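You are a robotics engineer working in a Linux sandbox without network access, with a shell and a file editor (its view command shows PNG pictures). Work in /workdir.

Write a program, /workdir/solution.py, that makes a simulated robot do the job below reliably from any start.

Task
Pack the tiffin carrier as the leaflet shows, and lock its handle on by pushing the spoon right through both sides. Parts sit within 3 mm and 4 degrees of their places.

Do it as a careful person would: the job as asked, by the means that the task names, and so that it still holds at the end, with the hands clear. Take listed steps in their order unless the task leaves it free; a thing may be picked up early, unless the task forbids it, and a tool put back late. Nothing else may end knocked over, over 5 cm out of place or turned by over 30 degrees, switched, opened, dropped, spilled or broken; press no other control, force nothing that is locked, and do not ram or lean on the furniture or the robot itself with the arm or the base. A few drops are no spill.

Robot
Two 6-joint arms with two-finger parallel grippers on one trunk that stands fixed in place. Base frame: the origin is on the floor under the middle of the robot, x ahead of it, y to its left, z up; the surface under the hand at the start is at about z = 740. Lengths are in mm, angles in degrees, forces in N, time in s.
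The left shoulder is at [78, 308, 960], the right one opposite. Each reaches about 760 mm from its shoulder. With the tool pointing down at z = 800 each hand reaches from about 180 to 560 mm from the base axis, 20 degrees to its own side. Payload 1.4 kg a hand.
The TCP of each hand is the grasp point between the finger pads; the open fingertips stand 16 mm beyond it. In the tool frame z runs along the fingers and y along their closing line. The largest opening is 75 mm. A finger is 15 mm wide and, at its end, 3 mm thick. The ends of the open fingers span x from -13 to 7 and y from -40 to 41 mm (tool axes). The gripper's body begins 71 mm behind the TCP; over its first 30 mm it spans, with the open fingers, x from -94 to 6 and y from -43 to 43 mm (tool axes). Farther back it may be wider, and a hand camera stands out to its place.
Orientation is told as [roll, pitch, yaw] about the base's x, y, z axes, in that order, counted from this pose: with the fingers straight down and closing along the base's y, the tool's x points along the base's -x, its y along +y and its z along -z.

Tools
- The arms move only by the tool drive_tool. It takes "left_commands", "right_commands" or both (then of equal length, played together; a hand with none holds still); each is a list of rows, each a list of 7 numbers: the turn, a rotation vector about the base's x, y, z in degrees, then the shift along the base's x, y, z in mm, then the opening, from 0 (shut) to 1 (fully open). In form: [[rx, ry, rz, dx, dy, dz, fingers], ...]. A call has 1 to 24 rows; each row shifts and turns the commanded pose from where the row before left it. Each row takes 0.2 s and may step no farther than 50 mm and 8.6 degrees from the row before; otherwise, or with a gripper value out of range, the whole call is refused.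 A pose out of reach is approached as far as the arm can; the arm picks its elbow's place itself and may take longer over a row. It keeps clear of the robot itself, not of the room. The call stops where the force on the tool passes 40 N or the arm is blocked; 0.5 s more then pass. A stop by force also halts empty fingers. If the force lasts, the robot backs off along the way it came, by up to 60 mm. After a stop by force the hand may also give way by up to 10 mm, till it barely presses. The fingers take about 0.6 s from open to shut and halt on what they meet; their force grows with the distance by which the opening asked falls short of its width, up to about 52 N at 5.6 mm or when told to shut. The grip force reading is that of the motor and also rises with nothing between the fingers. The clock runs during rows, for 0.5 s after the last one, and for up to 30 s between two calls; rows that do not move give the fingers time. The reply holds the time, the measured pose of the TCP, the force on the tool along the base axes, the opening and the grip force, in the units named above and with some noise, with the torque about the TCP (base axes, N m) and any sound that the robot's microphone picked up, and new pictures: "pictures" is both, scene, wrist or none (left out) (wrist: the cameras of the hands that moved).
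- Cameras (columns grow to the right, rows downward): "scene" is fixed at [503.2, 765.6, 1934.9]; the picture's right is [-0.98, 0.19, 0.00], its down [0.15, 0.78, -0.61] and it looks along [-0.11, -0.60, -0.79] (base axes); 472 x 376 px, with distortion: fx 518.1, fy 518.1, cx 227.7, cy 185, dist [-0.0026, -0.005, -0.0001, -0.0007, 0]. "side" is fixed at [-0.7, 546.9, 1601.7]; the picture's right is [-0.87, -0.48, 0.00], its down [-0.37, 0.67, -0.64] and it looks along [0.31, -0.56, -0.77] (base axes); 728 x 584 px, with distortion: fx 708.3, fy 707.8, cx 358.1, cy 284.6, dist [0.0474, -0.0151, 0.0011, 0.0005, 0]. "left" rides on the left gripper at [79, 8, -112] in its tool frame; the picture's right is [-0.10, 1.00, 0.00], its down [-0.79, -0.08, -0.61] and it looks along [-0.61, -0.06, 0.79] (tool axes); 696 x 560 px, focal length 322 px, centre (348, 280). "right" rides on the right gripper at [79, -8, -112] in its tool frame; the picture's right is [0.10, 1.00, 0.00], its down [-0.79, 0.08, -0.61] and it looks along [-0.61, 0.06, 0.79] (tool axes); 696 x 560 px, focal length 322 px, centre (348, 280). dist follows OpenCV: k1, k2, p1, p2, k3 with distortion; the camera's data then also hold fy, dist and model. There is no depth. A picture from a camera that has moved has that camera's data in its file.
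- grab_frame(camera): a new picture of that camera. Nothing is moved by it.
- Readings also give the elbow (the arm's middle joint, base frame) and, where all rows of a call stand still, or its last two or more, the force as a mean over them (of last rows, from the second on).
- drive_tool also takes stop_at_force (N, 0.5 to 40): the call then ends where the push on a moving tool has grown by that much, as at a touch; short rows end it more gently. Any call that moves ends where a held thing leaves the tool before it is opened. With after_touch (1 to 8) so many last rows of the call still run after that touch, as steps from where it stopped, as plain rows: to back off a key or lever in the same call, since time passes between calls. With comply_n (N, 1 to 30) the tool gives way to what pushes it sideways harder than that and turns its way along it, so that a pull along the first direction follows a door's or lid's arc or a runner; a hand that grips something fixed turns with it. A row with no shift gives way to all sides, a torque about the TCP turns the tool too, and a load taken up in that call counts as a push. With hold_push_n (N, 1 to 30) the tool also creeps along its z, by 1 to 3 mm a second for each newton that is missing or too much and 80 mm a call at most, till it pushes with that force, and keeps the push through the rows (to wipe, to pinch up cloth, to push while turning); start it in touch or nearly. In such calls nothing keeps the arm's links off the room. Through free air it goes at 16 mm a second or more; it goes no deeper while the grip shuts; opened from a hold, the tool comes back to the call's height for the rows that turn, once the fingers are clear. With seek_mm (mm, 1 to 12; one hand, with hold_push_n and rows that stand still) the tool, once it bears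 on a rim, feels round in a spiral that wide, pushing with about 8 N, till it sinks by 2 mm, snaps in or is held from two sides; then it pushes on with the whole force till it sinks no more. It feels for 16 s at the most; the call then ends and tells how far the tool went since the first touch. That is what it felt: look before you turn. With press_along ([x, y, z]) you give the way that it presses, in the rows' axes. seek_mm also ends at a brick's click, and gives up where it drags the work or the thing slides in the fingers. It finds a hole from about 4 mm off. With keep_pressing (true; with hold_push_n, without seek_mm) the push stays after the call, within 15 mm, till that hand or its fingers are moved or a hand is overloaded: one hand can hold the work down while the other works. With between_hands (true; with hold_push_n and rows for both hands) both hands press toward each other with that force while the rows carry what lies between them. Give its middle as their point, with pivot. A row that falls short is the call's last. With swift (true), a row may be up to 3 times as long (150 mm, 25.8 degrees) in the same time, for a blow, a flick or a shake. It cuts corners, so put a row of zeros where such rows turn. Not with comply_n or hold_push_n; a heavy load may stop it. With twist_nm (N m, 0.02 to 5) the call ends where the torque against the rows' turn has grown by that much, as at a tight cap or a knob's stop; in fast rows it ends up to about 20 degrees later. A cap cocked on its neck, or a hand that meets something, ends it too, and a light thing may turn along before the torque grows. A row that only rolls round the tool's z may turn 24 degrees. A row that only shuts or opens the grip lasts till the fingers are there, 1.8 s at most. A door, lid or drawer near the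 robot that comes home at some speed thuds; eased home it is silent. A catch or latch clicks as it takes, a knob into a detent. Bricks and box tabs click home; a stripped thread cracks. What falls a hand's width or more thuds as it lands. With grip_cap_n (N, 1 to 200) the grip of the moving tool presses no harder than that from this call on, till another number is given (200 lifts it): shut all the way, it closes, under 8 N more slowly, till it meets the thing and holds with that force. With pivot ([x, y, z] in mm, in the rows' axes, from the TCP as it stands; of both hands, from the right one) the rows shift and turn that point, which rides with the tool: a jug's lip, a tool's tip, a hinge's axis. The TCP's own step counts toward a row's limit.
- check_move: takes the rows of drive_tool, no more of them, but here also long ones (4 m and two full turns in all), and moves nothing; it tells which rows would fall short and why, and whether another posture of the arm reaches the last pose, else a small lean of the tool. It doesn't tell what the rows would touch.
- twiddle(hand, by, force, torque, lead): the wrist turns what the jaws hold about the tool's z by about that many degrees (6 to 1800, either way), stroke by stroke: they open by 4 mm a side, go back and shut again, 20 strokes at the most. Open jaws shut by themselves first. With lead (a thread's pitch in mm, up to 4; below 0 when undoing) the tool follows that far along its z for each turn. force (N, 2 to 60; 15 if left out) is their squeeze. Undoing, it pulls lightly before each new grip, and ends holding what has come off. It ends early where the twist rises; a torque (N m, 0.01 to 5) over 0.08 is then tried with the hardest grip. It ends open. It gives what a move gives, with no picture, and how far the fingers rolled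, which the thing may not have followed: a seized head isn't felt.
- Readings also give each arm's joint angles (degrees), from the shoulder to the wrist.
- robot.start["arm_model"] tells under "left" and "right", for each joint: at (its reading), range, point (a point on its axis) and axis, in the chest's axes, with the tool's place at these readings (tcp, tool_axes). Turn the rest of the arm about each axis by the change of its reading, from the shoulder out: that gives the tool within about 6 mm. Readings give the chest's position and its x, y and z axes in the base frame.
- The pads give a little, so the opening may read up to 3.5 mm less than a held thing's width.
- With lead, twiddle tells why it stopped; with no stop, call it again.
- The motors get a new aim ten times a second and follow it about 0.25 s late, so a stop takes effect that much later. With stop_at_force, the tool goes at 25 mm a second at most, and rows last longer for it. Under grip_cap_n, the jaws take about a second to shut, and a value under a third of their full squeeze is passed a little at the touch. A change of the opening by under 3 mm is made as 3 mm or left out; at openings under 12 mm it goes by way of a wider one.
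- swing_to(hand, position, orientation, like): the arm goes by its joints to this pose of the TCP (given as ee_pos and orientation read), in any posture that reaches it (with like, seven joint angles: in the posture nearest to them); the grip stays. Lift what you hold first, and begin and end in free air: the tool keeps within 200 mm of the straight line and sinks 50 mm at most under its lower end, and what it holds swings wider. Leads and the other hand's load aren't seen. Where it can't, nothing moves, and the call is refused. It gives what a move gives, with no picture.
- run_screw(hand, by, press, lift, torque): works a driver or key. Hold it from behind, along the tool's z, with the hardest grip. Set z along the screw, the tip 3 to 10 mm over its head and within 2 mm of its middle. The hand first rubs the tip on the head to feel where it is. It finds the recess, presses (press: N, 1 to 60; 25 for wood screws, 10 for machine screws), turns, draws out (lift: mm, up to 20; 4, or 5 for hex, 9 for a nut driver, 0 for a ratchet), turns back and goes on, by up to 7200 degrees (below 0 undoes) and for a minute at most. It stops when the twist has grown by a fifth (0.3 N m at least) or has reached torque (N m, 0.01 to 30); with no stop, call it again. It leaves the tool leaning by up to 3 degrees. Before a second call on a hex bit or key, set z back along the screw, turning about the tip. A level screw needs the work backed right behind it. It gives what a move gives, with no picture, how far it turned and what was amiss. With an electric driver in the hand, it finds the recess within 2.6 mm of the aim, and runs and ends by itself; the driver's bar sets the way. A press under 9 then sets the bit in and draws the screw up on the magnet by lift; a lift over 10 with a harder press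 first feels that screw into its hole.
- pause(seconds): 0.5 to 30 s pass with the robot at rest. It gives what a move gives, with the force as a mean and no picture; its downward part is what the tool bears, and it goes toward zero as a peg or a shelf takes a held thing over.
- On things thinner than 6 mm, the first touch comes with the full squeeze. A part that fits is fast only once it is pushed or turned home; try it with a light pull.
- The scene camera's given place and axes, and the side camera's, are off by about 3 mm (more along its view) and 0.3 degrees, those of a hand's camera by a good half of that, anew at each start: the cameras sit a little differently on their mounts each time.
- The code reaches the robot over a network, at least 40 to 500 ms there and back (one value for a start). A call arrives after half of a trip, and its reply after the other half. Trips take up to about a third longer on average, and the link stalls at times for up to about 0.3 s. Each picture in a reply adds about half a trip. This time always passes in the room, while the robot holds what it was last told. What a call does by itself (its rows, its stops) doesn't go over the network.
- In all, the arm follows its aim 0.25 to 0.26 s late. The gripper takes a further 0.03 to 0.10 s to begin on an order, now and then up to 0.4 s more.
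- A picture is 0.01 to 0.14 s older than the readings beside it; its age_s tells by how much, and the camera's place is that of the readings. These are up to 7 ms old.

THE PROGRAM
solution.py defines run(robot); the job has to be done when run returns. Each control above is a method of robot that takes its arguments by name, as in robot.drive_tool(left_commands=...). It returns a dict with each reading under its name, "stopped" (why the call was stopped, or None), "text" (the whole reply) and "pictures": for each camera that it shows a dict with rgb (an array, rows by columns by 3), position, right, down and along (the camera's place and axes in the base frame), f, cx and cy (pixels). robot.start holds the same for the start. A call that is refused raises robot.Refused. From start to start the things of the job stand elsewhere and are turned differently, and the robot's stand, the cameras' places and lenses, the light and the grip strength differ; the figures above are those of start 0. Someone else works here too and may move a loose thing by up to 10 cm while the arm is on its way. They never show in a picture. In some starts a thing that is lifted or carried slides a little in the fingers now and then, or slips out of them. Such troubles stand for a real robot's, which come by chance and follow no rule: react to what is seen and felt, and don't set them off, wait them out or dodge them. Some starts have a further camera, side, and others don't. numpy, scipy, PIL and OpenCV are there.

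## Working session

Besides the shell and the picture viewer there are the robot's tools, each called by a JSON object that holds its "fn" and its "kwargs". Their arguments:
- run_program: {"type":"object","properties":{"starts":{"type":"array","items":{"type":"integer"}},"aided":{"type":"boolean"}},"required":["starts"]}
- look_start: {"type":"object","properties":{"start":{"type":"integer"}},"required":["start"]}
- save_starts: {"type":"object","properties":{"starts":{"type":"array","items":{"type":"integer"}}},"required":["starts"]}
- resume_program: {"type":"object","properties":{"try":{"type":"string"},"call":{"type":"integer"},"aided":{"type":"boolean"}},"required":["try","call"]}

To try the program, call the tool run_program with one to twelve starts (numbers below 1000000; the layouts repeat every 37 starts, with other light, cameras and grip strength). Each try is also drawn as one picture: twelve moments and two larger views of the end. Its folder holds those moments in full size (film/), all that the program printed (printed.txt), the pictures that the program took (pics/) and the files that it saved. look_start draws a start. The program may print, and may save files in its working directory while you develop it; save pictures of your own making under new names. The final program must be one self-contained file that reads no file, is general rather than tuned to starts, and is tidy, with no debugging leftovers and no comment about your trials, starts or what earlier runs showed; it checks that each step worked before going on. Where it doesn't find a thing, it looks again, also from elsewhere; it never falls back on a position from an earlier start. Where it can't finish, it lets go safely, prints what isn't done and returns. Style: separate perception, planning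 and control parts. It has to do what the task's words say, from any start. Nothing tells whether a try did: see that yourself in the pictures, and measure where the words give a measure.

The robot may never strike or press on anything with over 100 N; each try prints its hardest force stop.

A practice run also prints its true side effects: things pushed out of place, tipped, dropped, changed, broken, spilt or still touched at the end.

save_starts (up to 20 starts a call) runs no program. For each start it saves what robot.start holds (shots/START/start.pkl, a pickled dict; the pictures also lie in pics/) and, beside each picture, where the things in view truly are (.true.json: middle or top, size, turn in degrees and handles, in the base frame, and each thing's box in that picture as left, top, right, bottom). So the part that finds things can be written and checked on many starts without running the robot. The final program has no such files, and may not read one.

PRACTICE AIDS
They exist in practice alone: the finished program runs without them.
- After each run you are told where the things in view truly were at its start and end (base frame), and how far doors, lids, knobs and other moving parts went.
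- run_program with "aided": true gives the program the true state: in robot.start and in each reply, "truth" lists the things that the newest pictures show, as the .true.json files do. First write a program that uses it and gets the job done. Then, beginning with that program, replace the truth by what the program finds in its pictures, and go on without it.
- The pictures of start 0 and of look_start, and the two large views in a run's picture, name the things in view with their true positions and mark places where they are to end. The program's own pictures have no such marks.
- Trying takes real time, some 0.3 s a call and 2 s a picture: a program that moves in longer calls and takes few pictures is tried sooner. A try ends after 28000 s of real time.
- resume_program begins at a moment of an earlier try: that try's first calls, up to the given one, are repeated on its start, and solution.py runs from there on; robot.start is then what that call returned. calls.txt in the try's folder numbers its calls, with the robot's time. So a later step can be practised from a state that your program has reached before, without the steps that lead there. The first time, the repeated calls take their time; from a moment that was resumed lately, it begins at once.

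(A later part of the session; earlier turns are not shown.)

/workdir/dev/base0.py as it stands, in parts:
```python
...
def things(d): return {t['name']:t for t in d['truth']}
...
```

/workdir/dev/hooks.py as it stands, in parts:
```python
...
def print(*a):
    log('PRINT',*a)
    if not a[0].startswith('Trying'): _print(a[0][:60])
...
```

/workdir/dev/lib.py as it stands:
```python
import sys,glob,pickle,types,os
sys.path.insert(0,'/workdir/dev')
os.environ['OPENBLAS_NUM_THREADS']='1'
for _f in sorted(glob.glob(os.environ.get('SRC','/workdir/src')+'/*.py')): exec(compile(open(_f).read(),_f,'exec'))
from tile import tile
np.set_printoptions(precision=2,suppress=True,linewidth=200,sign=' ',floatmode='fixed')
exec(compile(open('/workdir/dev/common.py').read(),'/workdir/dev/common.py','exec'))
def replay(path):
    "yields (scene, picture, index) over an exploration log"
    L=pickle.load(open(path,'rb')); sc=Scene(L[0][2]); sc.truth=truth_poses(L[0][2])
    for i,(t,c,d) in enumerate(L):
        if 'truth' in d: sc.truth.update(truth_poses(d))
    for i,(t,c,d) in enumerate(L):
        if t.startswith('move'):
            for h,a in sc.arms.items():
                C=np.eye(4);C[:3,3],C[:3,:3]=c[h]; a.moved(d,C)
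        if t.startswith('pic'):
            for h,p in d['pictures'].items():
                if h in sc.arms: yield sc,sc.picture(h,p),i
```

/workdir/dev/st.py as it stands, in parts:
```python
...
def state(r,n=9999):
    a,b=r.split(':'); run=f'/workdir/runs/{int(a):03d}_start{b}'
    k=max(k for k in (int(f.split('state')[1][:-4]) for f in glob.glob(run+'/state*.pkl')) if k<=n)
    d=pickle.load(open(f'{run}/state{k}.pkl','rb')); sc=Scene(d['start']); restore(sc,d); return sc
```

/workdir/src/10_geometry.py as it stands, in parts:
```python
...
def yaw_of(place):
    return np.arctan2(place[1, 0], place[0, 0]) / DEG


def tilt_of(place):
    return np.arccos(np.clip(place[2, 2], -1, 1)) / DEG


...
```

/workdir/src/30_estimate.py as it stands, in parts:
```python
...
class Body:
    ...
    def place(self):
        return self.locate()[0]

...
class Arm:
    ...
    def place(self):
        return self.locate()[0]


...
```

```bash
cd /workdir && ls && grep -E "PRINT|DONE" runs/024_start106/log.txt | tail -30; wc -l src/*; cat dev/lq; cat dev/lg
```

```text
dev
pics
runs
shots
solution.py
src
start0
v
 18 PRINT Trying again: the rice tin is not where it was.
 63 DONE rice tin t 149.9
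109 DONE spinach tin t 258.6
151 DONE bean tin t 358.0
168 PRINT Trying again: the right hand lost its hold.
212 DONE empty tin t 497.1
283 DONE pickle cup t 669.3
319 DONE curd cup t 755.4
351 DONE lid t 820.1
445 DONE handle t 1053.9
445 PRINT Trying again: no hand can get at the spoon.
445 PRINT Trying again: no hand can get at the spoon.
445 PRINT Trying again: no hand can get at the spoon.
445 PRINT Trying again: no hand can get at the spoon.
445 PRINT Trying again: no hand can get at the spoon.
445 PRINT Trying again: no hand can get at the spoon.
445 PRINT Trying again: no hand can get at the spoon.
445 PRINT Trying again: no hand can get at the spoon.
445 PRINT Trying again: no hand can get at the spoon.
445 PRINT Trying again: no hand can get at the spoon.
445 PRINT Stopped: the spoon would not go into its place. Not done: spoon.
   250 src/10_geometry.py
   186 src/20_shapes.py
   210 src/30_estimate.py
   512 src/40_vision.py
   457 src/50_planning.py
   167 src/60_hand.py
   200 src/65_moves.py
   188 src/70_job.py
  2170 total
#!/bin/bash
# terse log: lq RUN:start from to [grep]
W=400 /workdir/dev/lg "$@" | grep -v ' ease ' | sed -E 's/ fr \[[-0-9 ]*\] -?[0-9]*//; s/(bean|rice|spin|leaf|rest)\?? [0-9]+( |$)//g; s/ (slide|travel) (.) \[[-0-9 ]*\] err (\[[^]]*\]) \[[^]]*\]/ \1 \2\3/; s/ F \[[-0-9. ]*\]//; s/rattle \[[-0-9 ]*\]/R/; s/ z \[[-0-9 ]*\]//; s/^ *[0-9]+ [a-z ]{3,7} est/ e/; s/ tilt / t/g; s/ cpu.*//; s/^ +//' | tr '\n' ' ' | sed -E 's/ ([0-9]+ (look|PRINT|PLAN|SITS|TEXT|DONE))/\n\1/g'; echo
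#!/bin/bash
# lg RUN:start from to [grep]
r=$(printf %03d ${1%%:*}); awk -v a=${2:-0} -v b=${3:-9999} '$1+0>=a && $1+0<=b' /workdir/runs/${r}_start${1##*:}/log.txt | grep -E "${4:-.}" | sed -E 's/\.0\b//g; s/\[ +/[/g; s/ +/ /g; s/,//g' | cut -c1-${W:-170}
```

```bash
cd /workdir && cat src/70_job*
```

```text
# =============================================================================
# Control: the job
# =============================================================================

LOOKOUTS = {"right": [((250, -290, 984), 0, 3), ((403, -290, 984), -5, 12), ((332, -127, 984), 55, 15)],
            "left": [((256, 120, 984), -5, 5), ((404, 150, 984), 0, 15), ((342, 66, 984), -60, 15)]}
ATTEMPTS = 10
PACKINGS = {"handle": SlippingOn, "spoon": Threading}
OTHER = {"left": "right", "right": "left"}


class Job:
    def __init__(self, robot):
        self.scene = Scene(robot.start)
        self.things, self.frame = self.scene.things, self.scene.things["frame"]
        self.hands = {side: Hand(robot, self.scene, side) for side in self.scene.arms}
        self.targets = packing_targets(self.things)
        self.to_do = list(self.targets)

    def hand(self, side):
        """That hand, with the other one parked out of its way."""
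        other = self.hands[OTHER[side]]
        if math.dist(other.arm.place[:3, 3], PARKED[other.side][0]) > 60:
            other.visit(*PARKED[other.side])
        return self.hands[side]

    def survey(self):
        scene, pictures = self.scene, []
        self.hands["left"].slide(grasp(*PARKED["left"]), 35)
        for side, lookouts in LOOKOUTS.items():
            hand = self.hands[side]
            for lookout in lookouts:
                hand.follow(between(hand.arm.place, grasp(*lookout), 30, 6))
                pictures.append(hand.picture())
                scene.take_bearings(pictures[-1])
            hand.follow(between(hand.arm.place, grasp(*PARKED[side]), 30, 6))
        scene.measure_table(pictures)
        for thing in self.things.values():
            if not thing.found:
                scene.search(pictures, thing)

    def find(self, things):
        """Looks for these missing things from the lookouts, the nearer hand's first."""
        pictures, last = [], things[0].place[:3, 3]
        for side in sorted(LOOKOUTS, key=lambda side: math.dist(PARKED[side][0], last)):
            for lookout in LOOKOUTS[side]:
                if any(thing.missing for thing in things):
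                    with contextlib.suppress(Trouble):
                        self.hand(side).visit(*lookout)
                        pictures.append(self.hands[side].picture())
                        self.scene.take_bearings(pictures[-1])
            for thing in things:
                if thing.missing and pictures:
                    self.scene.search(pictures, thing, anyhow=True)

    def inspect(self, thing):
        """Takes a close look at a thing with the nearer hand, from a new direction."""
        hand = min(self.hands.values(), key=lambda hand: math.dist(hand.arm.place[:3, 3], thing.place[:3, 3]))
        hand.turn_to(thing, thing.shape.outline, (thing.place - hand.arm.camera.place)[:3, 3], 35)
        thing.doubt(spread(1, 1, 1, 0.5))
        hand.look(thing)

    def sits(self, thing, tolerance):
        """Whether a thing has been packed, and is seen to lie level and at its place."""
        if thing.parent is not self.frame:
            return False
        self.inspect(thing)
        target, large = self.targets[thing.name], thing.shape.radius > 50
        error = inverse(target.place()) @ thing.place
        if abs(error[2, 3]) > 3 or tilt_of(error) > (1.6 if large else 3.5):
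            return False
        self.scene.settled(thing, target.offset[2])
        if large:
            return math.dist(self.frame.place[:2, 3], thing.place[:2, 3]) < min(tolerance + 0.6, 2.6)
        return math.dist(target.place()[:2, 3], thing.place[:2, 3]) < tolerance

    def check_grip(self, thing):
        """Draws a held thing back out of the frame, or notes that it has left the fingers."""
        hand, target = self.hands[thing.holder], self.targets.get(thing.name)
        entered = target and target.entered_by(thing)
        if HOLDS[thing.name].fits(hand.arm.opening):
            if entered:
                hand.slide(shifted(hand.arm.place, target.way_out(thing)), 3)
            return
        hand.arm.load = 0
        if entered:
            thing.attach(self.frame)
            thing.local[2, 3] = target.offset[2]
            thing.doubt(spread(3, 3, 3, 2))
        else:
            self.scene.dropped(thing)

    def free_hands(self, keep=None):
        """Checks what the hands hold, and sets it down unless it is the thing to keep."""
        for thing in self.things.values():
            if isinstance(thing.parent, Arm):
                self.check_grip(thing)
                if thing.holder and thing is not keep:
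                    self.put(thing, plan_aside(self.scene, thing))

    def take_stock(self, thing):
        """Makes sure where the thing and the frame are, and finds whatever has gone missing."""
        self.free_hands(keep=thing)
        missing = [other for other in map(self.things.get, HOLDS) if other.missing]
        if missing:
            self.find(missing)
        for needed in (self.frame, thing):
            if needed.missing:
                raise Trouble(f"the {needed.name} is nowhere to be seen")

    def carry(self, thing, target):
        """Brings a thing to its target, or a stage nearer."""
        if not thing.holder:
            plan = plan_carry(self.scene, thing, target)
            pick(self.hand(plan.side), thing, plan)
        self.put(thing, plan_carry(self.scene, thing, target))

    def put(self, thing, plan):
        kind = PACKINGS.get(thing.name, Nesting) if plan.target.frame else Placing
        kind(self.hand(plan.side), self.hands[OTHER[plan.side]], thing, plan).run()
        if not plan.target.frame and thing.shape is not SPOON and tilt_of(thing.place) < 5:
            self.scene.settled(thing)

    def arrange(self):
        """Stands the frame where the right hand can do the last steps, making room if need be."""
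        move = None
        for _ in range(ATTEMPTS):
            with retrying():
                self.take_stock(move[0] if move else self.frame)
                if not (move and move[0].holder):
                    move = plan_stand(self.scene)
                if not move:
                    return
                self.carry(*move)

    def pack(self, thing):
        """Puts a thing in its place. If that fails twice with one grip, it is gripped anew."""
        retries = 0
        for tolerance in np.linspace(1.5, 2.6, ATTEMPTS):
            with retrying():
                self.take_stock(thing)
                if self.sits(thing, tolerance):
                    return
                retries = retries + 1 if thing.holder else 0
                if retries > 1:
                    self.free_hands()
                if not can_grip(self.scene, thing):
                    self.carry(*plan_clearing(self.scene, thing))
                self.carry(thing, self.targets[thing.name])
        if not self.sits(thing, 2.8):
            raise Trouble(f"the {thing.name} would not go into its place")

    def work(self):
        self.survey()
        for name in self.targets:
            if len(self.scene.stack()) < 3:
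                self.arrange()
            self.pack(self.things[name])
            self.to_do.remove(name)

    def clear_away(self):
        """Sets down whatever is still held, and takes both hands out of the way."""
        for _ in range(3):
            with retrying():
                self.free_hands()
        for hand in self.hands.values():
            with contextlib.suppress(Trouble):
                hand.visit(*PARKED[hand.side])


@contextlib.contextmanager
def retrying():
    try:
        yield
    except Trouble as trouble:
        print(f"Trying again: {trouble}.")


def run(robot):
    job = Job(robot)
    try:
        job.work()
        print("The carrier is packed and its handle is locked on.")
    except Trouble as trouble:
        print(f"Stopped: {trouble}. Not done: {', '.join(job.to_do)}.")
    job.clear_away()
```

```bash
cd /workdir && cat src/50_planning*
```

```text
# =============================================================================
# Planning
# =============================================================================

ROOM_ROUND_FRAME = 128
NESTING_PLAY = 1.2
HANDY, AWKWARD = 24, 42


class Trouble(Exception):
    """A step cannot go on as planned."""


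class Workspace:
    """The room that one hand has among the things, the walls and the other arm."""

    def __init__(self, scene, side, ignored=()):
        self.arm, self.random = scene.arms[side], scene.random
        self.walls = scene.table[0, 0] + 640, scene.table[0, 1] + 3
        self.obstacles = [(inverse(thing.place), solid) for thing in scene.things.values()
                          if thing.found and thing.holder != side and thing not in ignored
                          for solid in thing.shape.solids]
        self.obstacles += [(np.eye(4), solid) for solid in TRUNK_SOLIDS]
        for arm in scene.arms.values():
            self.obstacles += [(inverse(arm.shoulder.place), solid) for solid in SHOULDER_SOLIDS]
            if arm is not self.arm and arm not in ignored:
                self.keep_off(arm, arm.place)

    def keep_off(self, arm, tool):
        """Leaves room for the other arm with its tool at this pose."""
        hand = apply(tool, hand_balls(round(arm.opening))[:, :3])
        forearm = apply(arm.base, arm.chain.balls(arm.true_joints(tool[None])[0])[0])
        self.obstacles += [(np.eye(4), Balls(hand, 35)), (np.eye(4), Balls(forearm, 65))]

    def clearance(self, tools, balls, joints=None):
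        """For each tool pose, how far these balls, and the arm at these joints, stay clear."""
        points = balls[:, :3] @ tools[:, :3, :3].transpose(0, 2, 1) + tools[:, None, :3, 3]
        radii = balls[:, 3]
        if joints is not None:
            forearm = apply(self.arm.base, self.arm.chain.balls(joints))
            points = np.concatenate([points, forearm], axis=1)
            radii = np.r_[radii, np.full(forearm.shape[1], Chain.BALL_RADIUS)]
        gaps = np.minimum(points[..., 2] - TABLE_TOP,
                          np.minimum(self.walls[0] - points[..., 0], points[..., 1] - self.walls[1]))
        gaps = np.minimum(gaps - radii, 40).min(axis=1)
        low, high = (points - radii[:, None]).min(axis=1), (points + radii[:, None]).max(axis=1)
        for to_local, solid in self.obstacles:
            corners = apply(inverse(to_local), solid.corners)
            near = np.maximum(corners.min(axis=0) - high, low - corners.max(axis=0)).max(axis=1) < gaps
            if near.any():
                distances = solid.distance(apply(to_local, points[near].reshape(-1, 3)))
                gaps[near] = np.minimum(gaps[near], (distances.reshape(-1, len(radii)) - radii).min(axis=1))
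        return gaps

    def frees_fingers(self, tool, *openings):
        """Whether the fingers can go from one opening to the other with the tool at this pose."""
        balls = np.vstack([hand_balls(round(opening)) for opening in np.linspace(*openings, 12)])
        return self.clearance(tool[None], balls)[0] > 3

    def cost(self, tools, opening):
        """How awkward each tool pose is; infinite where it is out of reach or meets something."""
        joints, room = self.arm.true_joints(tools)
        costs, usable = np.full(len(tools), np.inf), room > 3
        if usable.any():
            gaps = self.clearance(tools[usable], hand_balls(opening), joints[usable])
            costs[usable] = (np.where(gaps > 0, 30 / (abs(gaps) + 3), np.inf) + 40 / room[usable]
                             + ((joints[usable, 4] - 90) / 45) ** 2)
        return costs


class Route:
    """A short way from one tool pose to another that is in reach and clear of everything.

    A stop on it is the tool's position, its turn about the vertical, and the share that is
    done of the remaining turn. So a thing that is level at both ends stays level.
    """

    def __init__(self, space, start, goal, balls):
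        self.space, self.start, self.balls = space, start, balls
        ends = np.array([start, goal])
        joints, rooms = space.arm.true_joints(ends)
        self.room, self.end_gaps = min(3, rooms.min() - 0.5), space.clearance(ends, balls, joints)
        sweep = ((joints[1] - joints[0]) * space.arm.chain.senses)[[0, 5]].sum()
        turn = yawed(-sweep) @ goal @ inverse(start)
        sweep += np.arctan2(turn[1, 0] - turn[0, 1], turn[0, 0] + turn[1, 1]) / DEG
        self.remainder = turn_of(yawed(-sweep) @ goal @ inverse(start))
        self.ends = np.array([[*start[:3, 3], 0, 0], [*goal[:3, 3], sweep, 1]])
        self.scales = np.array([1, 1, 1.3, 2, 2 * np.linalg.norm(self.remainder)])

    def tools(self, stops):
        turns = (Rotation.from_rotvec(stops[:, 3:4] * DEG * UP)
                 * Rotation.from_rotvec(stops[:, 4:] * DEG * self.remainder))
        tools = np.tile(np.eye(4), (len(stops), 1, 1))
        tools[:, :3, :3], tools[:, :3, 3] = turns.as_matrix() @ self.start[:3, :3], stops[:, :3]
        return tools

    def clear(self, stops, margin):
        tools = self.tools(stops)
        joints, rooms = self.space.arm.true_joints(tools)
        away = np.linalg.norm((stops[:, None] - self.ends) * self.scales, axis=2)
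        wanted = np.minimum((self.end_gaps - 2 + 0.1 * away).min(axis=1), margin)
        return (rooms > self.room) & (self.space.clearance(tools, self.balls, joints) > wanted)

    def random_stop(self):
        random = self.space.random
        stop = random.uniform(self.ends.min(axis=0) - (130, 130, 0, 50, 0),
                              self.ends.max(axis=0) + (100, 130, 0, 50, 0))
        stop[2] = random.uniform(self.ends[:, 2].min(), TABLE_TOP + 380)
        return stop

    def grow(self, tree, aim, margin):
        """Extends the nearest of a list of ways towards a stop; tells whether it got there."""
        way = tree[np.linalg.norm(([way[-1] for way in tree] - aim) * self.scales, axis=1).argmin()]
        leg = self.evenly([way[-1], aim], 16)[1:]
        count = np.r_[self.clear(leg, margin), False].argmin()
        tree += [[*way, stop] for stop in leg[:count]]
        return count == len(leg)

    def search(self, margin):
        """Grows ways from both ends at random till two meet; gives their stops, or None."""
        outward, inward = [[self.ends[0]]], [[self.ends[1]]]
        for first, second in [(outward, inward), (inward, outward)] * 150:
            if self.grow(first, second[-1][-1], margin):
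                return outward[-1] + inward[-1][-2::-1]
            self.grow(first, self.random_stop(), margin)
        return None

    def shortened(self, stops, margin):
        """Cuts corners at random, in all of a stop's numbers or in some, where that stays clear."""
        random, stops = self.space.random, self.evenly(stops, 16)
        for _ in range(70):
            first, last = np.sort(random.integers(-3, len(stops) + 3, 2).clip(0, len(stops) - 1))
            part = stops[first:last + 1]
            cut = np.where(random.random(5) < 0.7, np.linspace(part[0], part[-1], len(part)), part)
            if abs(cut - part).max() > 2 and self.clear(cut, margin).all():
                part[:] = cut
        return stops

    def evenly(self, stops, step):
        marks = np.r_[0, np.linalg.norm(np.diff(stops, axis=0) * self.scales, axis=1).cumsum()]
        even = np.linspace(0, marks[-1], 2 + int(marks[-1] / step))
        return np.array([np.interp(even, marks, values) for values in np.transpose(stops)]).T

    def poses(self):
        for margin in (18, 12, 7):
            stops = self.search(margin)
            if stops:
                return self.tools(self.evenly(self.shortened(stops, margin), 26)[1:])
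        raise Trouble("there is no clear way for the hand")


def grasp(tip, heading=0.0, tilt=0.0, lean=0.0):
    """The tool's pose with its fingertips here, tilted ahead and leaning aside."""
    return (pose(tip, (0, 0, heading)) @ pose(turn=(lean, 0, 0)) @ pose(turn=(0, -tilt, 0))
            @ FINGERS_DOWN @ pose((0, 0, -16)))


def backed_off(tools, distance):
    """The tool drawn back halfway between upward and along its fingers, square to their closing."""
    across = tools[..., :3, 1]
    return shifted(tools, distance * unit(UP - across * across[..., 2:] - tools[..., :3, 2]))


def load_balls(thing, grip):
    """Small balls, in the tool's axes, on the outline of a thing held with this grip."""
    points = apply(inverse(grip), thing.shape.points)
    return np.c_[points, np.full(len(points), 2.0)]


class Hold:
    """How a kind of thing is held.

    Its grips are pairs of a penalty and the tool's pose in the thing's axes. Its spins are
    pairs of a penalty and a turn of the grip, by default about the vertical; where the thing
    is not round, the closing fingers turn it into line.
    """

    def __init__(self, grips, width, mass, spins=None, loose=14):
        spins = spins or [(0, yawed(angle)) for angle in range(0, 360, 10)]
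        self.penalties, self.grips = map(np.array, zip(*grips))
        self.spin_penalties, self.spins = map(np.array, zip(*spins))
        self.width, self.wide, self.loose, self.mass = width, width + 18, width + loose, mass

    def fits(self, opening):
        """Whether shut fingers that stand this far apart have the thing between them."""
        return max(self.width - 6, 0.8) < opening < self.width + 8


def tin_hold(mass):
    return Hold([(((tilt - 10) / 9) ** 2,
                  grasp((tilt / 5 - 3, side * 50.8, 28.5 + abs(tilt) / 10), 0, tilt))
                 for side in (-1, 1) for tilt in (-20, -10, 0, 10, 20, 30, 40, 46, 52, 58)], 3, mass)


CUP_HOLD = Hold([(((tilt - 12) / 16) ** 2, grasp((0, 0, 15), 0, tilt)) for tilt in range(-12, 49, 6)],
                42, 0.06, loose=8)
LID_HOLD = Hold([(((tilt - 12) / 14) ** 2, grasp((0, 0, 14), 0, tilt)) for tilt in range(-18, 46, 9)],
                21, 0.08)
HANDLE_BAR = UP * 62
HANDLE_HOLD = Hold(
    [(((tilt - 24) / 14) ** 2, grasp(HANDLE_BAR, 0, tilt) @ pose((4, 0, 12)))
     for tilt in range(-16, 73, 8)], 15, 0.1,
    [((skew / 10) ** 2, yawed(end + skew)) for end in (0, 180) for skew in range(-40, 41, 10)])
FALLEN_HANDLE_HOLD = Hold(
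    [((tilt / 14) ** 2, pose(HANDLE_BAR, (-90, 0, 0)) @ grasp(UP * (abs(tilt) / 12 - 3.2), end, tilt))
     for end in (0, 180) for tilt in range(-20, 51, 10)], 15, 0.1,
    [((skew / 6) ** 2, pose(HANDLE_BAR, (-13, 0, 0)) @ pose(turn=(0, skew, 0)) @ pose(-HANDLE_BAR))
     for skew in range(-20, 21, 10)])
SPOON_HOLD = Hold([(((tilt - 24) / 8) ** 2 + (lean / 4) ** 2 + (skew / 5) ** 2,
                    grasp((69, 0, 7 - abs(lean) / 8), 180 + skew, tilt, lean) @ pose((3, 0, 6)))
                   for skew in (-35, -20, -10, -5, 0, 5, 10, 20, 35) for tilt in (8, 16, 24, 32, 40)
                   for lean in (-16, -11, -6, 0, 6, 11, 16)], 31, 0.03, [(0, np.eye(4))])
FRAME_HOLD = Hold([(((tilt - 5) / 12) ** 2, grasp((end * 56.5, 0, 186), heading, tilt))
                   for end in (-1, 1) for heading in (-90, 90) for tilt in range(-10, 41, 10)],
                  3, 0.25, [(0, np.eye(4))])
HOLDS = {"frame": FRAME_HOLD, "rice tin": tin_hold(0.27), "spinach tin": tin_hold(0.22),
         "bean tin": tin_hold(0.21), "empty tin": tin_hold(0.08),
         "pickle cup": CUP_HOLD, "curd cup": CUP_HOLD,
         "lid": LID_HOLD, "handle": HANDLE_HOLD, "spoon": SPOON_HOLD}


class Target:
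    """Where a thing is to go: level, at an offset from the foot of the stack or of a spot.

    Each of its ways lists the offsets, in its own axes, over which the thing may come in.
    """

    def __init__(self, offset, ways, yaws=range(0, 360, 5), below=None, frame=None):
        self.offset, self.ways, self.yaws, self.below, self.frame = offset, ways, yaws, below, frame

    def place(self, shift=(0, 0, 0), yaw=0):
        foot = pose(UP * TABLE_TOP)
        if self.frame:
            # The parts nest with some play, which is used to keep them near the frame's axis.
            middle = self.below.place[:2, 3]
            inward = apply(self.frame.place, UP * self.offset[2])[:2] - middle
            middle = middle + unit(inward) * min(np.linalg.norm(inward), NESTING_PLAY)
            foot = pose((*middle, self.frame.place[2, 3]), UP * yaw_of(self.frame.place))
        return foot @ pose(np.add(self.offset, shift), UP * yaw)

    def entered_by(self, thing):
        """Whether a thing is on the last straight stretch to its place in the frame."""
        offset, entry = apply(inverse(self.place()), thing.place[:3, 3]), np.array(self.ways[-1][-1])
        nearest = entry * np.clip(offset @ entry / (entry @ entry), 0, 1)
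        return bool(self.frame) and math.dist(offset, nearest) < 10

    def way_out(self, thing):
        """The shift (base axes) that takes a thing that has entered back out into free air."""
        entry = self.place(self.ways[0][-1])[:3, 3]
        outward = unit(entry - self.place()[:3, 3])
        return outward * max((entry - thing.place[:3, 3]) @ outward, 0)


def side_ways(height):
    """The ways in between the uprights to a place at that height, from either side."""
    return [[(0, side * 70, lift), (0, side * 30, lift), (0, 0, lift)]
            for lift in np.arange(16, FRAME_HEIGHT - 15 - height, 35) for side in (-1, 1)]


def packing_targets(things):
    """The leaflet's steps in their order. The spoon's bowl ends on the frame's +x side."""
    frame = below = things["frame"]
    targets, height = {}, FRAME_FLOOR
    for name in ("rice tin", "spinach tin", "bean tin", "empty tin"):
        targets[name] = Target(UP * height, side_ways(height), below=below, frame=frame)
        below, height = things[name], height + TIN_PITCH
    for name, x in (("pickle cup", 24), ("curd cup", -24)):
        offset = x, 0, height - TIN_PITCH + TIN_FLOOR
        targets[name] = Target(offset, [[UP * 50]], below=below, frame=frame)
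    targets["lid"] = Target(UP * height, side_ways(height), below=below, frame=frame)
    targets["handle"] = Target(UP * HANDLE_SEAT, [[UP * 62]], (0, 180), frame, frame)
    targets["spoon"] = Target((17, 0, SPOON_SEAT), [[(150, 0, 0)]], (0,), frame, frame)
    return targets


Plan = collections.namedtuple("Plan", "cost side spin grip target yaw way", defaults=[None] * 6)
NO_PLAN = Plan(np.inf)


def cheapest(plans):
    return min(plans, key=lambda plan: plan.cost, default=NO_PLAN)


class Carry:
    """Plans how one hand takes a thing to a target, with the other arm out of the way."""

    def __init__(self, scene, side, thing):
        self.side, self.thing, self.hold = side, thing, HOLDS[thing.name]
        ignored = [thing, *scene.arms.values()]
        self.space = Workspace(scene, side, ignored)
        self.load_space = Workspace(scene, side, ignored + scene.stack())

    def grips_at(self, place):
        """For the thing at that place: its grips, what each costs, and the best spin of each."""
        fallen = self.thing.shape is HANDLE and tilt_of(place) > 60
        hold = FALLEN_HANDLE_HOLD if fallen else self.hold
        opening = hold.loose if self.thing.parent else hold.wide
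        tools = (place @ hold.spins[:, None] @ hold.grips).reshape(-1, 4, 4)
        costs = self.space.cost(tools, opening) + self.space.cost(backed_off(tools, 55), opening)
        costs = costs.reshape(len(hold.spins), -1) + np.add.outer(hold.spin_penalties, hold.penalties)
        return hold.grips, costs.min(axis=0), hold.spins[costs.argmin(axis=0)]

    def from_place(self, place, target):
        return self.with_grips(target, *self.grips_at(place))

    def with_grips(self, target, grips, grip_costs=(0.0,), spins=(None,)):
        tools = np.array([target.place(yaw=yaw) for yaw in target.yaws])[:, None] @ grips
        tools, loose, best = tools.reshape(-1, 4, 4), self.hold.loose, NO_PLAN
        costs = 2 * self.space.cost(tools, loose) + self.space.cost(backed_off(tools, 45), loose)
        costs = costs.reshape(-1, len(grips)) + grip_costs
        for turn, index in zip(*np.unravel_index(np.argsort(costs, axis=None)[:30], costs.shape)):
            grip, yaw = grips[index], target.yaws[turn]
            for way in target.ways:
                entry = target.place(way[0])[:2, 3]
                cost = costs[turn, index] + way[0][2] / 20 + math.dist(entry, self.thing.place[:2, 3]) / 40
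                if cost + 2 < best.cost:
                    cost += self.way_cost([target.place(shift, yaw) @ grip for shift in way], grip)
                    best = cheapest([best, Plan(cost, self.side, spins[index], grip, target, yaw, way)])
        return best

    def way_cost(self, tools, grip):
        gap = self.load_space.clearance(np.array(tools), load_balls(self.thing, grip)).min()
        return self.space.cost(np.array(tools), self.hold.width).max() + (30 / gap if gap > 6 else np.inf)


def plan_view(scene, space, thing, outline, direction, angle):
    """A tool pose from which a hand sees this outline of a thing, at that angle from a line."""
    points = apply(thing.place, outline[:, :3])
    middle = points.mean(axis=0)
    choices = np.array(list(itertools.product(range(-120, 121, 12), range(-10, 65, 12), (170, 210, 250, 300))))
    tools = np.array([grasp(middle, heading, tilt) @ pose((0.36 * distance - 79, 0, 128 - 0.93 * distance))
                      for heading, tilt, distance in choices])
    eyes = (tools @ space.arm.mount)[:, :3, 3]
    rays = unit(eyes - middle)
    angles, elevations = np.arccos(abs(rays @ unit(direction))) / DEG, np.arcsin(rays[:, 2]) / DEG
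    costs = (3 * space.cost(tools, 75) + choices[:, 2] / 15
             + abs(angles - angle) / 3 + np.maximum(20 - elevations, 0))
    if costs.min() == np.inf:
        raise Trouble(f"the {space.arm.side} hand cannot get a view of the {thing.name}")
    return tools[min(np.argsort(costs)[:40], key=lambda index: (
        costs[index] - 25 * scene.unhidden(eyes[index], points, thing).mean()))]


def free_gaps(scene, spots, ignored):
    """How far each of these spots on the table is from its edges and from the things on it."""
    gaps = np.minimum(spots - scene.table[0], scene.table[1] - spots).min(axis=1) - 15
    points = np.c_[spots, np.full(len(spots), TABLE_TOP + 10)]
    for to_local, solid in Workspace(scene, "left", [*ignored, *scene.arms.values()]).obstacles:
        gaps = np.minimum(gaps, solid.distance(apply(to_local, points)))
    return gaps


def table_spots(scene, thing, stand):
    """Free spots away from the frame's stand where a thing can be set down, the handiest first."""
    if thing.shape is SPOON and scene.things["rest"].found:
        places = [scene.things["rest"].place @ yawed(end) @ pose((12, 0, 0)) for end in (0, 180)]
        return [Target((*place[:2, 3], REST_HEIGHT), [[UP * 40]], [yaw_of(place)]) for place in places]
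    spots = TABLE_GRID[::5, ::5, :2].reshape(-1, 2)
    gaps = free_gaps(scene, spots, [thing]) - np.linalg.norm(thing.shape.points[:, :2], axis=1).max()
    free = (gaps > 10) & (np.linalg.norm(spots - stand, axis=1) > ROOM_ROUND_FRAME + 10)
    spots, gaps, chosen = spots[free], gaps[free], []
    for spot in spots[np.argsort(np.linalg.norm(spots - (350, 0), axis=1) + 2000 / gaps)]:
        if all(math.dist(spot, other) > 60 for other in chosen):
            chosen.append(spot)
    return [Target((*spot, 0), [[UP * 40]], range(0, 360, 15)) for spot in chosen[:10]]


def direct_carry(scene, thing, target):
    if thing.holder:
        return Carry(scene, thing.holder, thing).with_grips(target, inverse(thing.local)[None])
    return cheapest(Carry(scene, side, thing).from_place(thing.place, target) for side in scene.arms)


def plan_carry(scene, thing, target):
    """The best way to bring a thing to its target, or to a spot from where it can get there."""
    best = direct_carry(scene, thing, target)
    if best.cost < (np.inf if thing.holder else AWKWARD):
        return best
    for spot in table_spots(scene, thing, target.place()[:2, 3]):
        turns = [(yaw,) for yaw in spot.yaws] if thing.shape.symmetry else [spot.yaws]
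        for yaws in turns:
            first = direct_carry(scene, thing, Target(spot.offset, spot.ways, yaws))
            if first.cost + 10 < best.cost:
                onward = cheapest(Carry(scene, side, thing).from_place(spot.place(yaw=yaws[0]), target)
                                  for side in scene.arms)
                best = cheapest([best, first._replace(cost=first.cost + onward.cost)])
    if best.cost == np.inf:
        raise Trouble(f"no hand can bring the {thing.name} to its place")
    return best


def plan_aside(scene, thing):
    """The best way to set a held thing down on the table."""
    spots = table_spots(scene, thing, scene.things["frame"].place[:2, 3])
    plan = cheapest(direct_carry(scene, thing, spot) for spot in spots)
    if plan.cost == np.inf:
        raise Trouble(f"there is no room to set the {thing.name} down")
    return plan


def movable_things(scene):
    return [thing for thing in map(scene.things.get, HOLDS)
            if thing.found and thing not in scene.stack() and thing.shape is not SPOON]


def can_grip(scene, thing):
    return thing.holder or any(Carry(scene, side, thing).grips_at(thing.place)[1].min() < np.inf
                               for side in scene.arms)


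def plan_clearing(scene, thing):
    """A neighbour that keeps the hands from a thing, with a spot to move it to."""
    for other in sorted(movable_things(scene),
                        key=lambda other: math.dist(other.place[:3, 3], thing.place[:3, 3]))[:5]:
        for spot in table_spots(scene, other, scene.things["frame"].place[:2, 3]):
            stands, other.local = other.local, spot.place()
            helps, other.local = can_grip(scene, thing), stands
            if helps and direct_carry(scene, other, spot).target:
                return other, spot
    raise Trouble(f"no hand can get at the {thing.name}")


def stand_costs(scene, places):
    """For each of these poses of the frame, how awkward the right hand's last steps would be."""
    tools = np.array([grasp((23, 0, 195), 180, 6), grasp((-23, 0, 145), 180, 36),
                      grasp((0, 0, 275), 180, 32), grasp((236, 0, 190), 180, 24),
                      grasp((236, 0, 190), 180, 24, -24)])
    space = Workspace(scene, "right", [*scene.arms.values(), *map(scene.things.get, HOLDS)])
    costs = space.cost((places[:, None] @ tools).reshape(-1, 4, 4), 31)
    return costs.reshape(len(places), -1).sum(axis=1)


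def plan_stand(scene):
    """The next thing to move, with its target, to have the frame stand handy; None if it does."""
    frame = scene.things["frame"]
    present = stand_costs(scene, frame.place[None])[0]
    if present < HANDY:
        return None
    movable = movable_things(scene)
    spots = frame.place[:2, 3] + np.mgrid[-225:121:15, -210:211:15].reshape(2, -1).T
    reach = np.linalg.norm(spots - scene.arms["right"].shoulder.place[:2, 3], axis=1)
    spots = spots[(abs(reach - 400) < 80) & (free_gaps(scene, spots, movable + scene.stack()) > 70)]
    places = np.array([pose((*spot, TABLE_TOP), UP * yaw) for spot in spots for yaw in range(-140, -90, 8)])
    in_the_way = [[thing for thing in movable
                   if math.dist(thing.place[:2, 3], place[:2, 3]) < ROOM_ROUND_FRAME] for place in places]
    costs = (stand_costs(scene, places) + [10 * len(things) for things in in_the_way]
             + np.linalg.norm((places - frame.place)[:, :3, 3], axis=1) / 25)
    for index in np.argsort(costs)[:12]:
        if costs[index] + 8 < present:
            spot, (thing, *_) = places[index, :2, 3], in_the_way[index] + [frame]
            targets = ([Target((*spot, 0), [[UP * 25]], [yaw_of(places[index])])] if thing is frame
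                       else table_spots(scene, thing, spot))
            plan = cheapest(direct_carry(scene, thing, target) for target in targets)
            if plan.target:
                return thing, plan.target
    return None
```

```bash
cd /workdir && ls runs/024_start106 | head -30; dev/lq 24:106 0 30 | cut -c1-400; dev/lq 24:106 350 447 "PLAN|PRINT|SITS" | cut -c1-400; cat dev/st.py
```

```text
calls.txt
ev.pkl
film
film.png
log.txt
pics
printed.txt
rec.pkl
solution.py
state109.pkl
state151.pkl
state212.pkl
state283.pkl
state319.pkl
state351.pkl
state445.pkl
state63.pkl
1 slide l[-1.8 -0.5 0]
3 look r
3 look r pick 86 lid 69 
5 look r 
7 look r lid 46 
10 look l lid 70 pick 83 
12 look l 
14 look l lid 77 pick 81  15 search empty tin 6 0.95 [528 -411 740] 0  15 search frame 6 0.70 [388 -124 740] -91  15 search curd cup 6 1.12 [399 -307 740] 0  15 search handle 6 1.18 [503 158 740] 159  15 search 1.58 [517 -206 740] 93  15 search spoon 6 2.15 [517 -219 756] -88  15 search leaflet 6 2.45 [663 -110 740] -91  15 STAND [389 -124] -91 [22] None
15 PLAN rice tin right 35 direct yaw 160 t10 way [0 70 51] 16 fingers r 21 -> 21 0.1 17 travel r[-0.6 -2.5 1.3]
18 look r lid 45  e [-241.7 -121 22.1] t0 true [-273 -112 22] t0
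18 PRINT Trying again: the rice tin is not where it was. 19 fingers r 75 -> 74.7 0.1 20 travel r[0.6 1.2 2.5] 21 travel l[-1.5 0.6 -0.2]
22 look l lid 75 pick 81 curd 47 empt 53 hand 51 fram 62 spoo 56  23 travel l[-0.4 2.2 1.8]
24 look l hand 60 fram 60 spoo 64  25 travel l[0.3 3 1.2]
26 look l lid 77 pick 81 curd 62 empt 47 hand 59 fram 58 spoo 65  26 search rice tin 3 0.55 [279 151 742] 0 ('rice tin' [282 155 762] -142 0 [740 784])
26 PLAN rice tin right 37 direct yaw 160 t10 way [0 70 51] 27 travel l[-2.1 -1.7 0.6] 28 fingers r 21 -> 20.7 0 29 travel r[-0.3 -1.1 0.8]
30 look r lid 78 hand 51  e [-274 -112.3 23.1] t0.2 true [-273 -112 22] t0 
351 SITS True [-0.7 -0.2 0.3] lid est [-0.7 -0.2 177.3] t0 true [-1 0 177] t0
351 PLAN handle left 33 direct yaw 0 t56 way [0 0 62]
366 PLAN handle left 25 direct yaw 0 t55 way [0 0 62]
445 SITS True [1.2 0.2 0.4] handle est [1.2 0.2 214.4] t0 true [1 -0 214] t0 yaw 0.1/1
445 PRINT Trying again: no hand can get at the spoon.
445 PRINT Trying again: no hand can get at the spoon.
445 PRINT Trying again: no hand can get at the spoon.
445 PRINT Trying again: no hand can get at the spoon.
445 PRINT Trying again: no hand can get at the spoon.
445 PRINT Trying again: no hand can get at the spoon.
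445 PRINT Trying again: no hand can get at the spoon.
445 PRINT Trying again: no hand can get at the spoon.
445 PRINT Trying again: no hand can get at the spoon.
445 PRINT Trying again: no hand can get at the spoon.
445 PRINT Stopped: the spoon would not go into its place. Not done: spoon. 
"scene from a state file"
from lib import *
def state(r,n=9999):
    a,b=r.split(':'); run=f'/workdir/runs/{int(a):03d}_start{b}'
    k=max(k for k in (int(f.split('state')[1][:-4]) for f in glob.glob(run+'/state*.pkl')) if k<=n)
    d=pickle.load(open(f'{run}/state{k}.pkl','rb')); sc=Scene(d['start']); restore(sc,d); return sc
```

```bash
cd /workdir && grep -n "spoo" runs/024_start106/log.txt | cut -c1-220 | tail -22; cat > /tmp/a.py <<'E'
import sys; sys.path.insert(0,'/workdir/dev')
from st import *
for n in (63,212,283,319,351,445):
    sc=state('24:106',n)
    print(n,[(k,np.round(sc.things[k].place[:3,3]).tolist(),round(yaw_of(sc.things[k].place)),round(tilt_of(sc.things[k].place))) for k in ('spoon','rest','leaflet','frame')])
E
python3 /tmp/a.py; tail -30 runs/024_start106/printed.txt | cut -c1-300
```

```text
586:394 look r fram 68 bean 83 lid 66 hand 74 rest 73 spoo 71 leaf 61
592:398 look r fram 72 bean 83 lid 66 hand 69 rest 75 spoo 71 leaf 60
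597:401 look r fram 66 bean 82 lid 64 hand 73 rest 72 spoo 70 leaf 60
602:404 look r fram 64 bean 83 lid 66 hand 74 rest 76 spoo 70 leaf 61
610:409 look r fram 69 bean 82 lid 64 hand 73 rest 76 spoo 70 leaf 60
623:419 look r fram 67 bean 82 lid 65 hand 73 rest 76 spoo 70 leaf 60
632:425 look r fram 66 bean 82 lid 64 hand 72 rest 75 spoo 70 leaf 61
638:429 look r fram 66 bean 81 lid 63 hand 65 rest 75 spoo 70 leaf 59
643:432 look r fram 72 bean 81 lid 65 hand 74 rest 76 spoo 71 leaf 61
648:435 look r fram 68 bean 79 lid 63 hand 73 rest 74 spoo 69 leaf 61
653:438 look r fram 66 bean 81 lid 65 hand 69 rest 75 spoo 70 leaf 63
666:445 PRINT Trying again: no hand can get at the spoon.
667:445 PRINT Trying again: no hand can get at the spoon.
668:445 PRINT Trying again: no hand can get at the spoon.
669:445 PRINT Trying again: no hand can get at the spoon.
670:445 PRINT Trying again: no hand can get at the spoon.
671:445 PRINT Trying again: no hand can get at the spoon.
672:445 PRINT Trying again: no hand can get at the spoon.
673:445 PRINT Trying again: no hand can get at the spoon.
674:445 PRINT Trying again: no hand can get at the spoon.
675:445 PRINT Trying again: no hand can get at the spoon.
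676:445 PRINT Stopped: the spoon would not go into its place. Not done: spoon.
63 [('spoon', [517.0, -217.0, 756.0], -88, 0), ('rest', [517.0, -205.0, 740.0], 93, 0), ('leaflet', [662.0, -110.0, 740.0], -91, 0), ('frame', [388.0, -123.0, 740.0], -91, 0)]
212 [('spoon', [552.0, -211.0, 756.0], -89, 0), ('rest', [521.0, -201.0, 740.0], 93, 0), ('leaflet', [664.0, -106.0, 740.0], -90, 0), ('frame', [391.0, -121.0, 740.0], -90, 0)]
283 [('spoon', [518.0, -236.0, 762.0], -75, 16), ('rest', [521.0, -201.0, 740.0], 94, 0), ('leaflet', [663.0, -109.0, 739.0], -90, 0), ('frame', [390.0, -122.0, 740.0], -90, 0)]
319 [('spoon', [517.0, -236.0, 761.0], -74, 16), ('rest', [520.0, -202.0, 740.0], 93, 0), ('leaflet', [667.0, -95.0, 739.0], -95, 0), ('frame', [390.0, -122.0, 740.0], -90, 0)]
351 [('spoon', [518.0, -237.0, 761.0], -74, 16), ('rest', [520.0, -202.0, 740.0], 93, 0), ('leaflet', [663.0, -108.0, 740.0], -90, 0), ('frame', [390.0, -122.0, 740.0], -90, 0)]
445 [('spoon', [517.0, -237.0, 761.0], -74, 16), ('rest', [520.0, -202.0, 740.0], 93, 0), ('leaflet', [667.0, -107.0, 740.0], -88, 0), ('frame', [390.0, -123.0, 740.0], -89, 0)]
Stopped: the spoon would not go into its place. Not done: sp
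```

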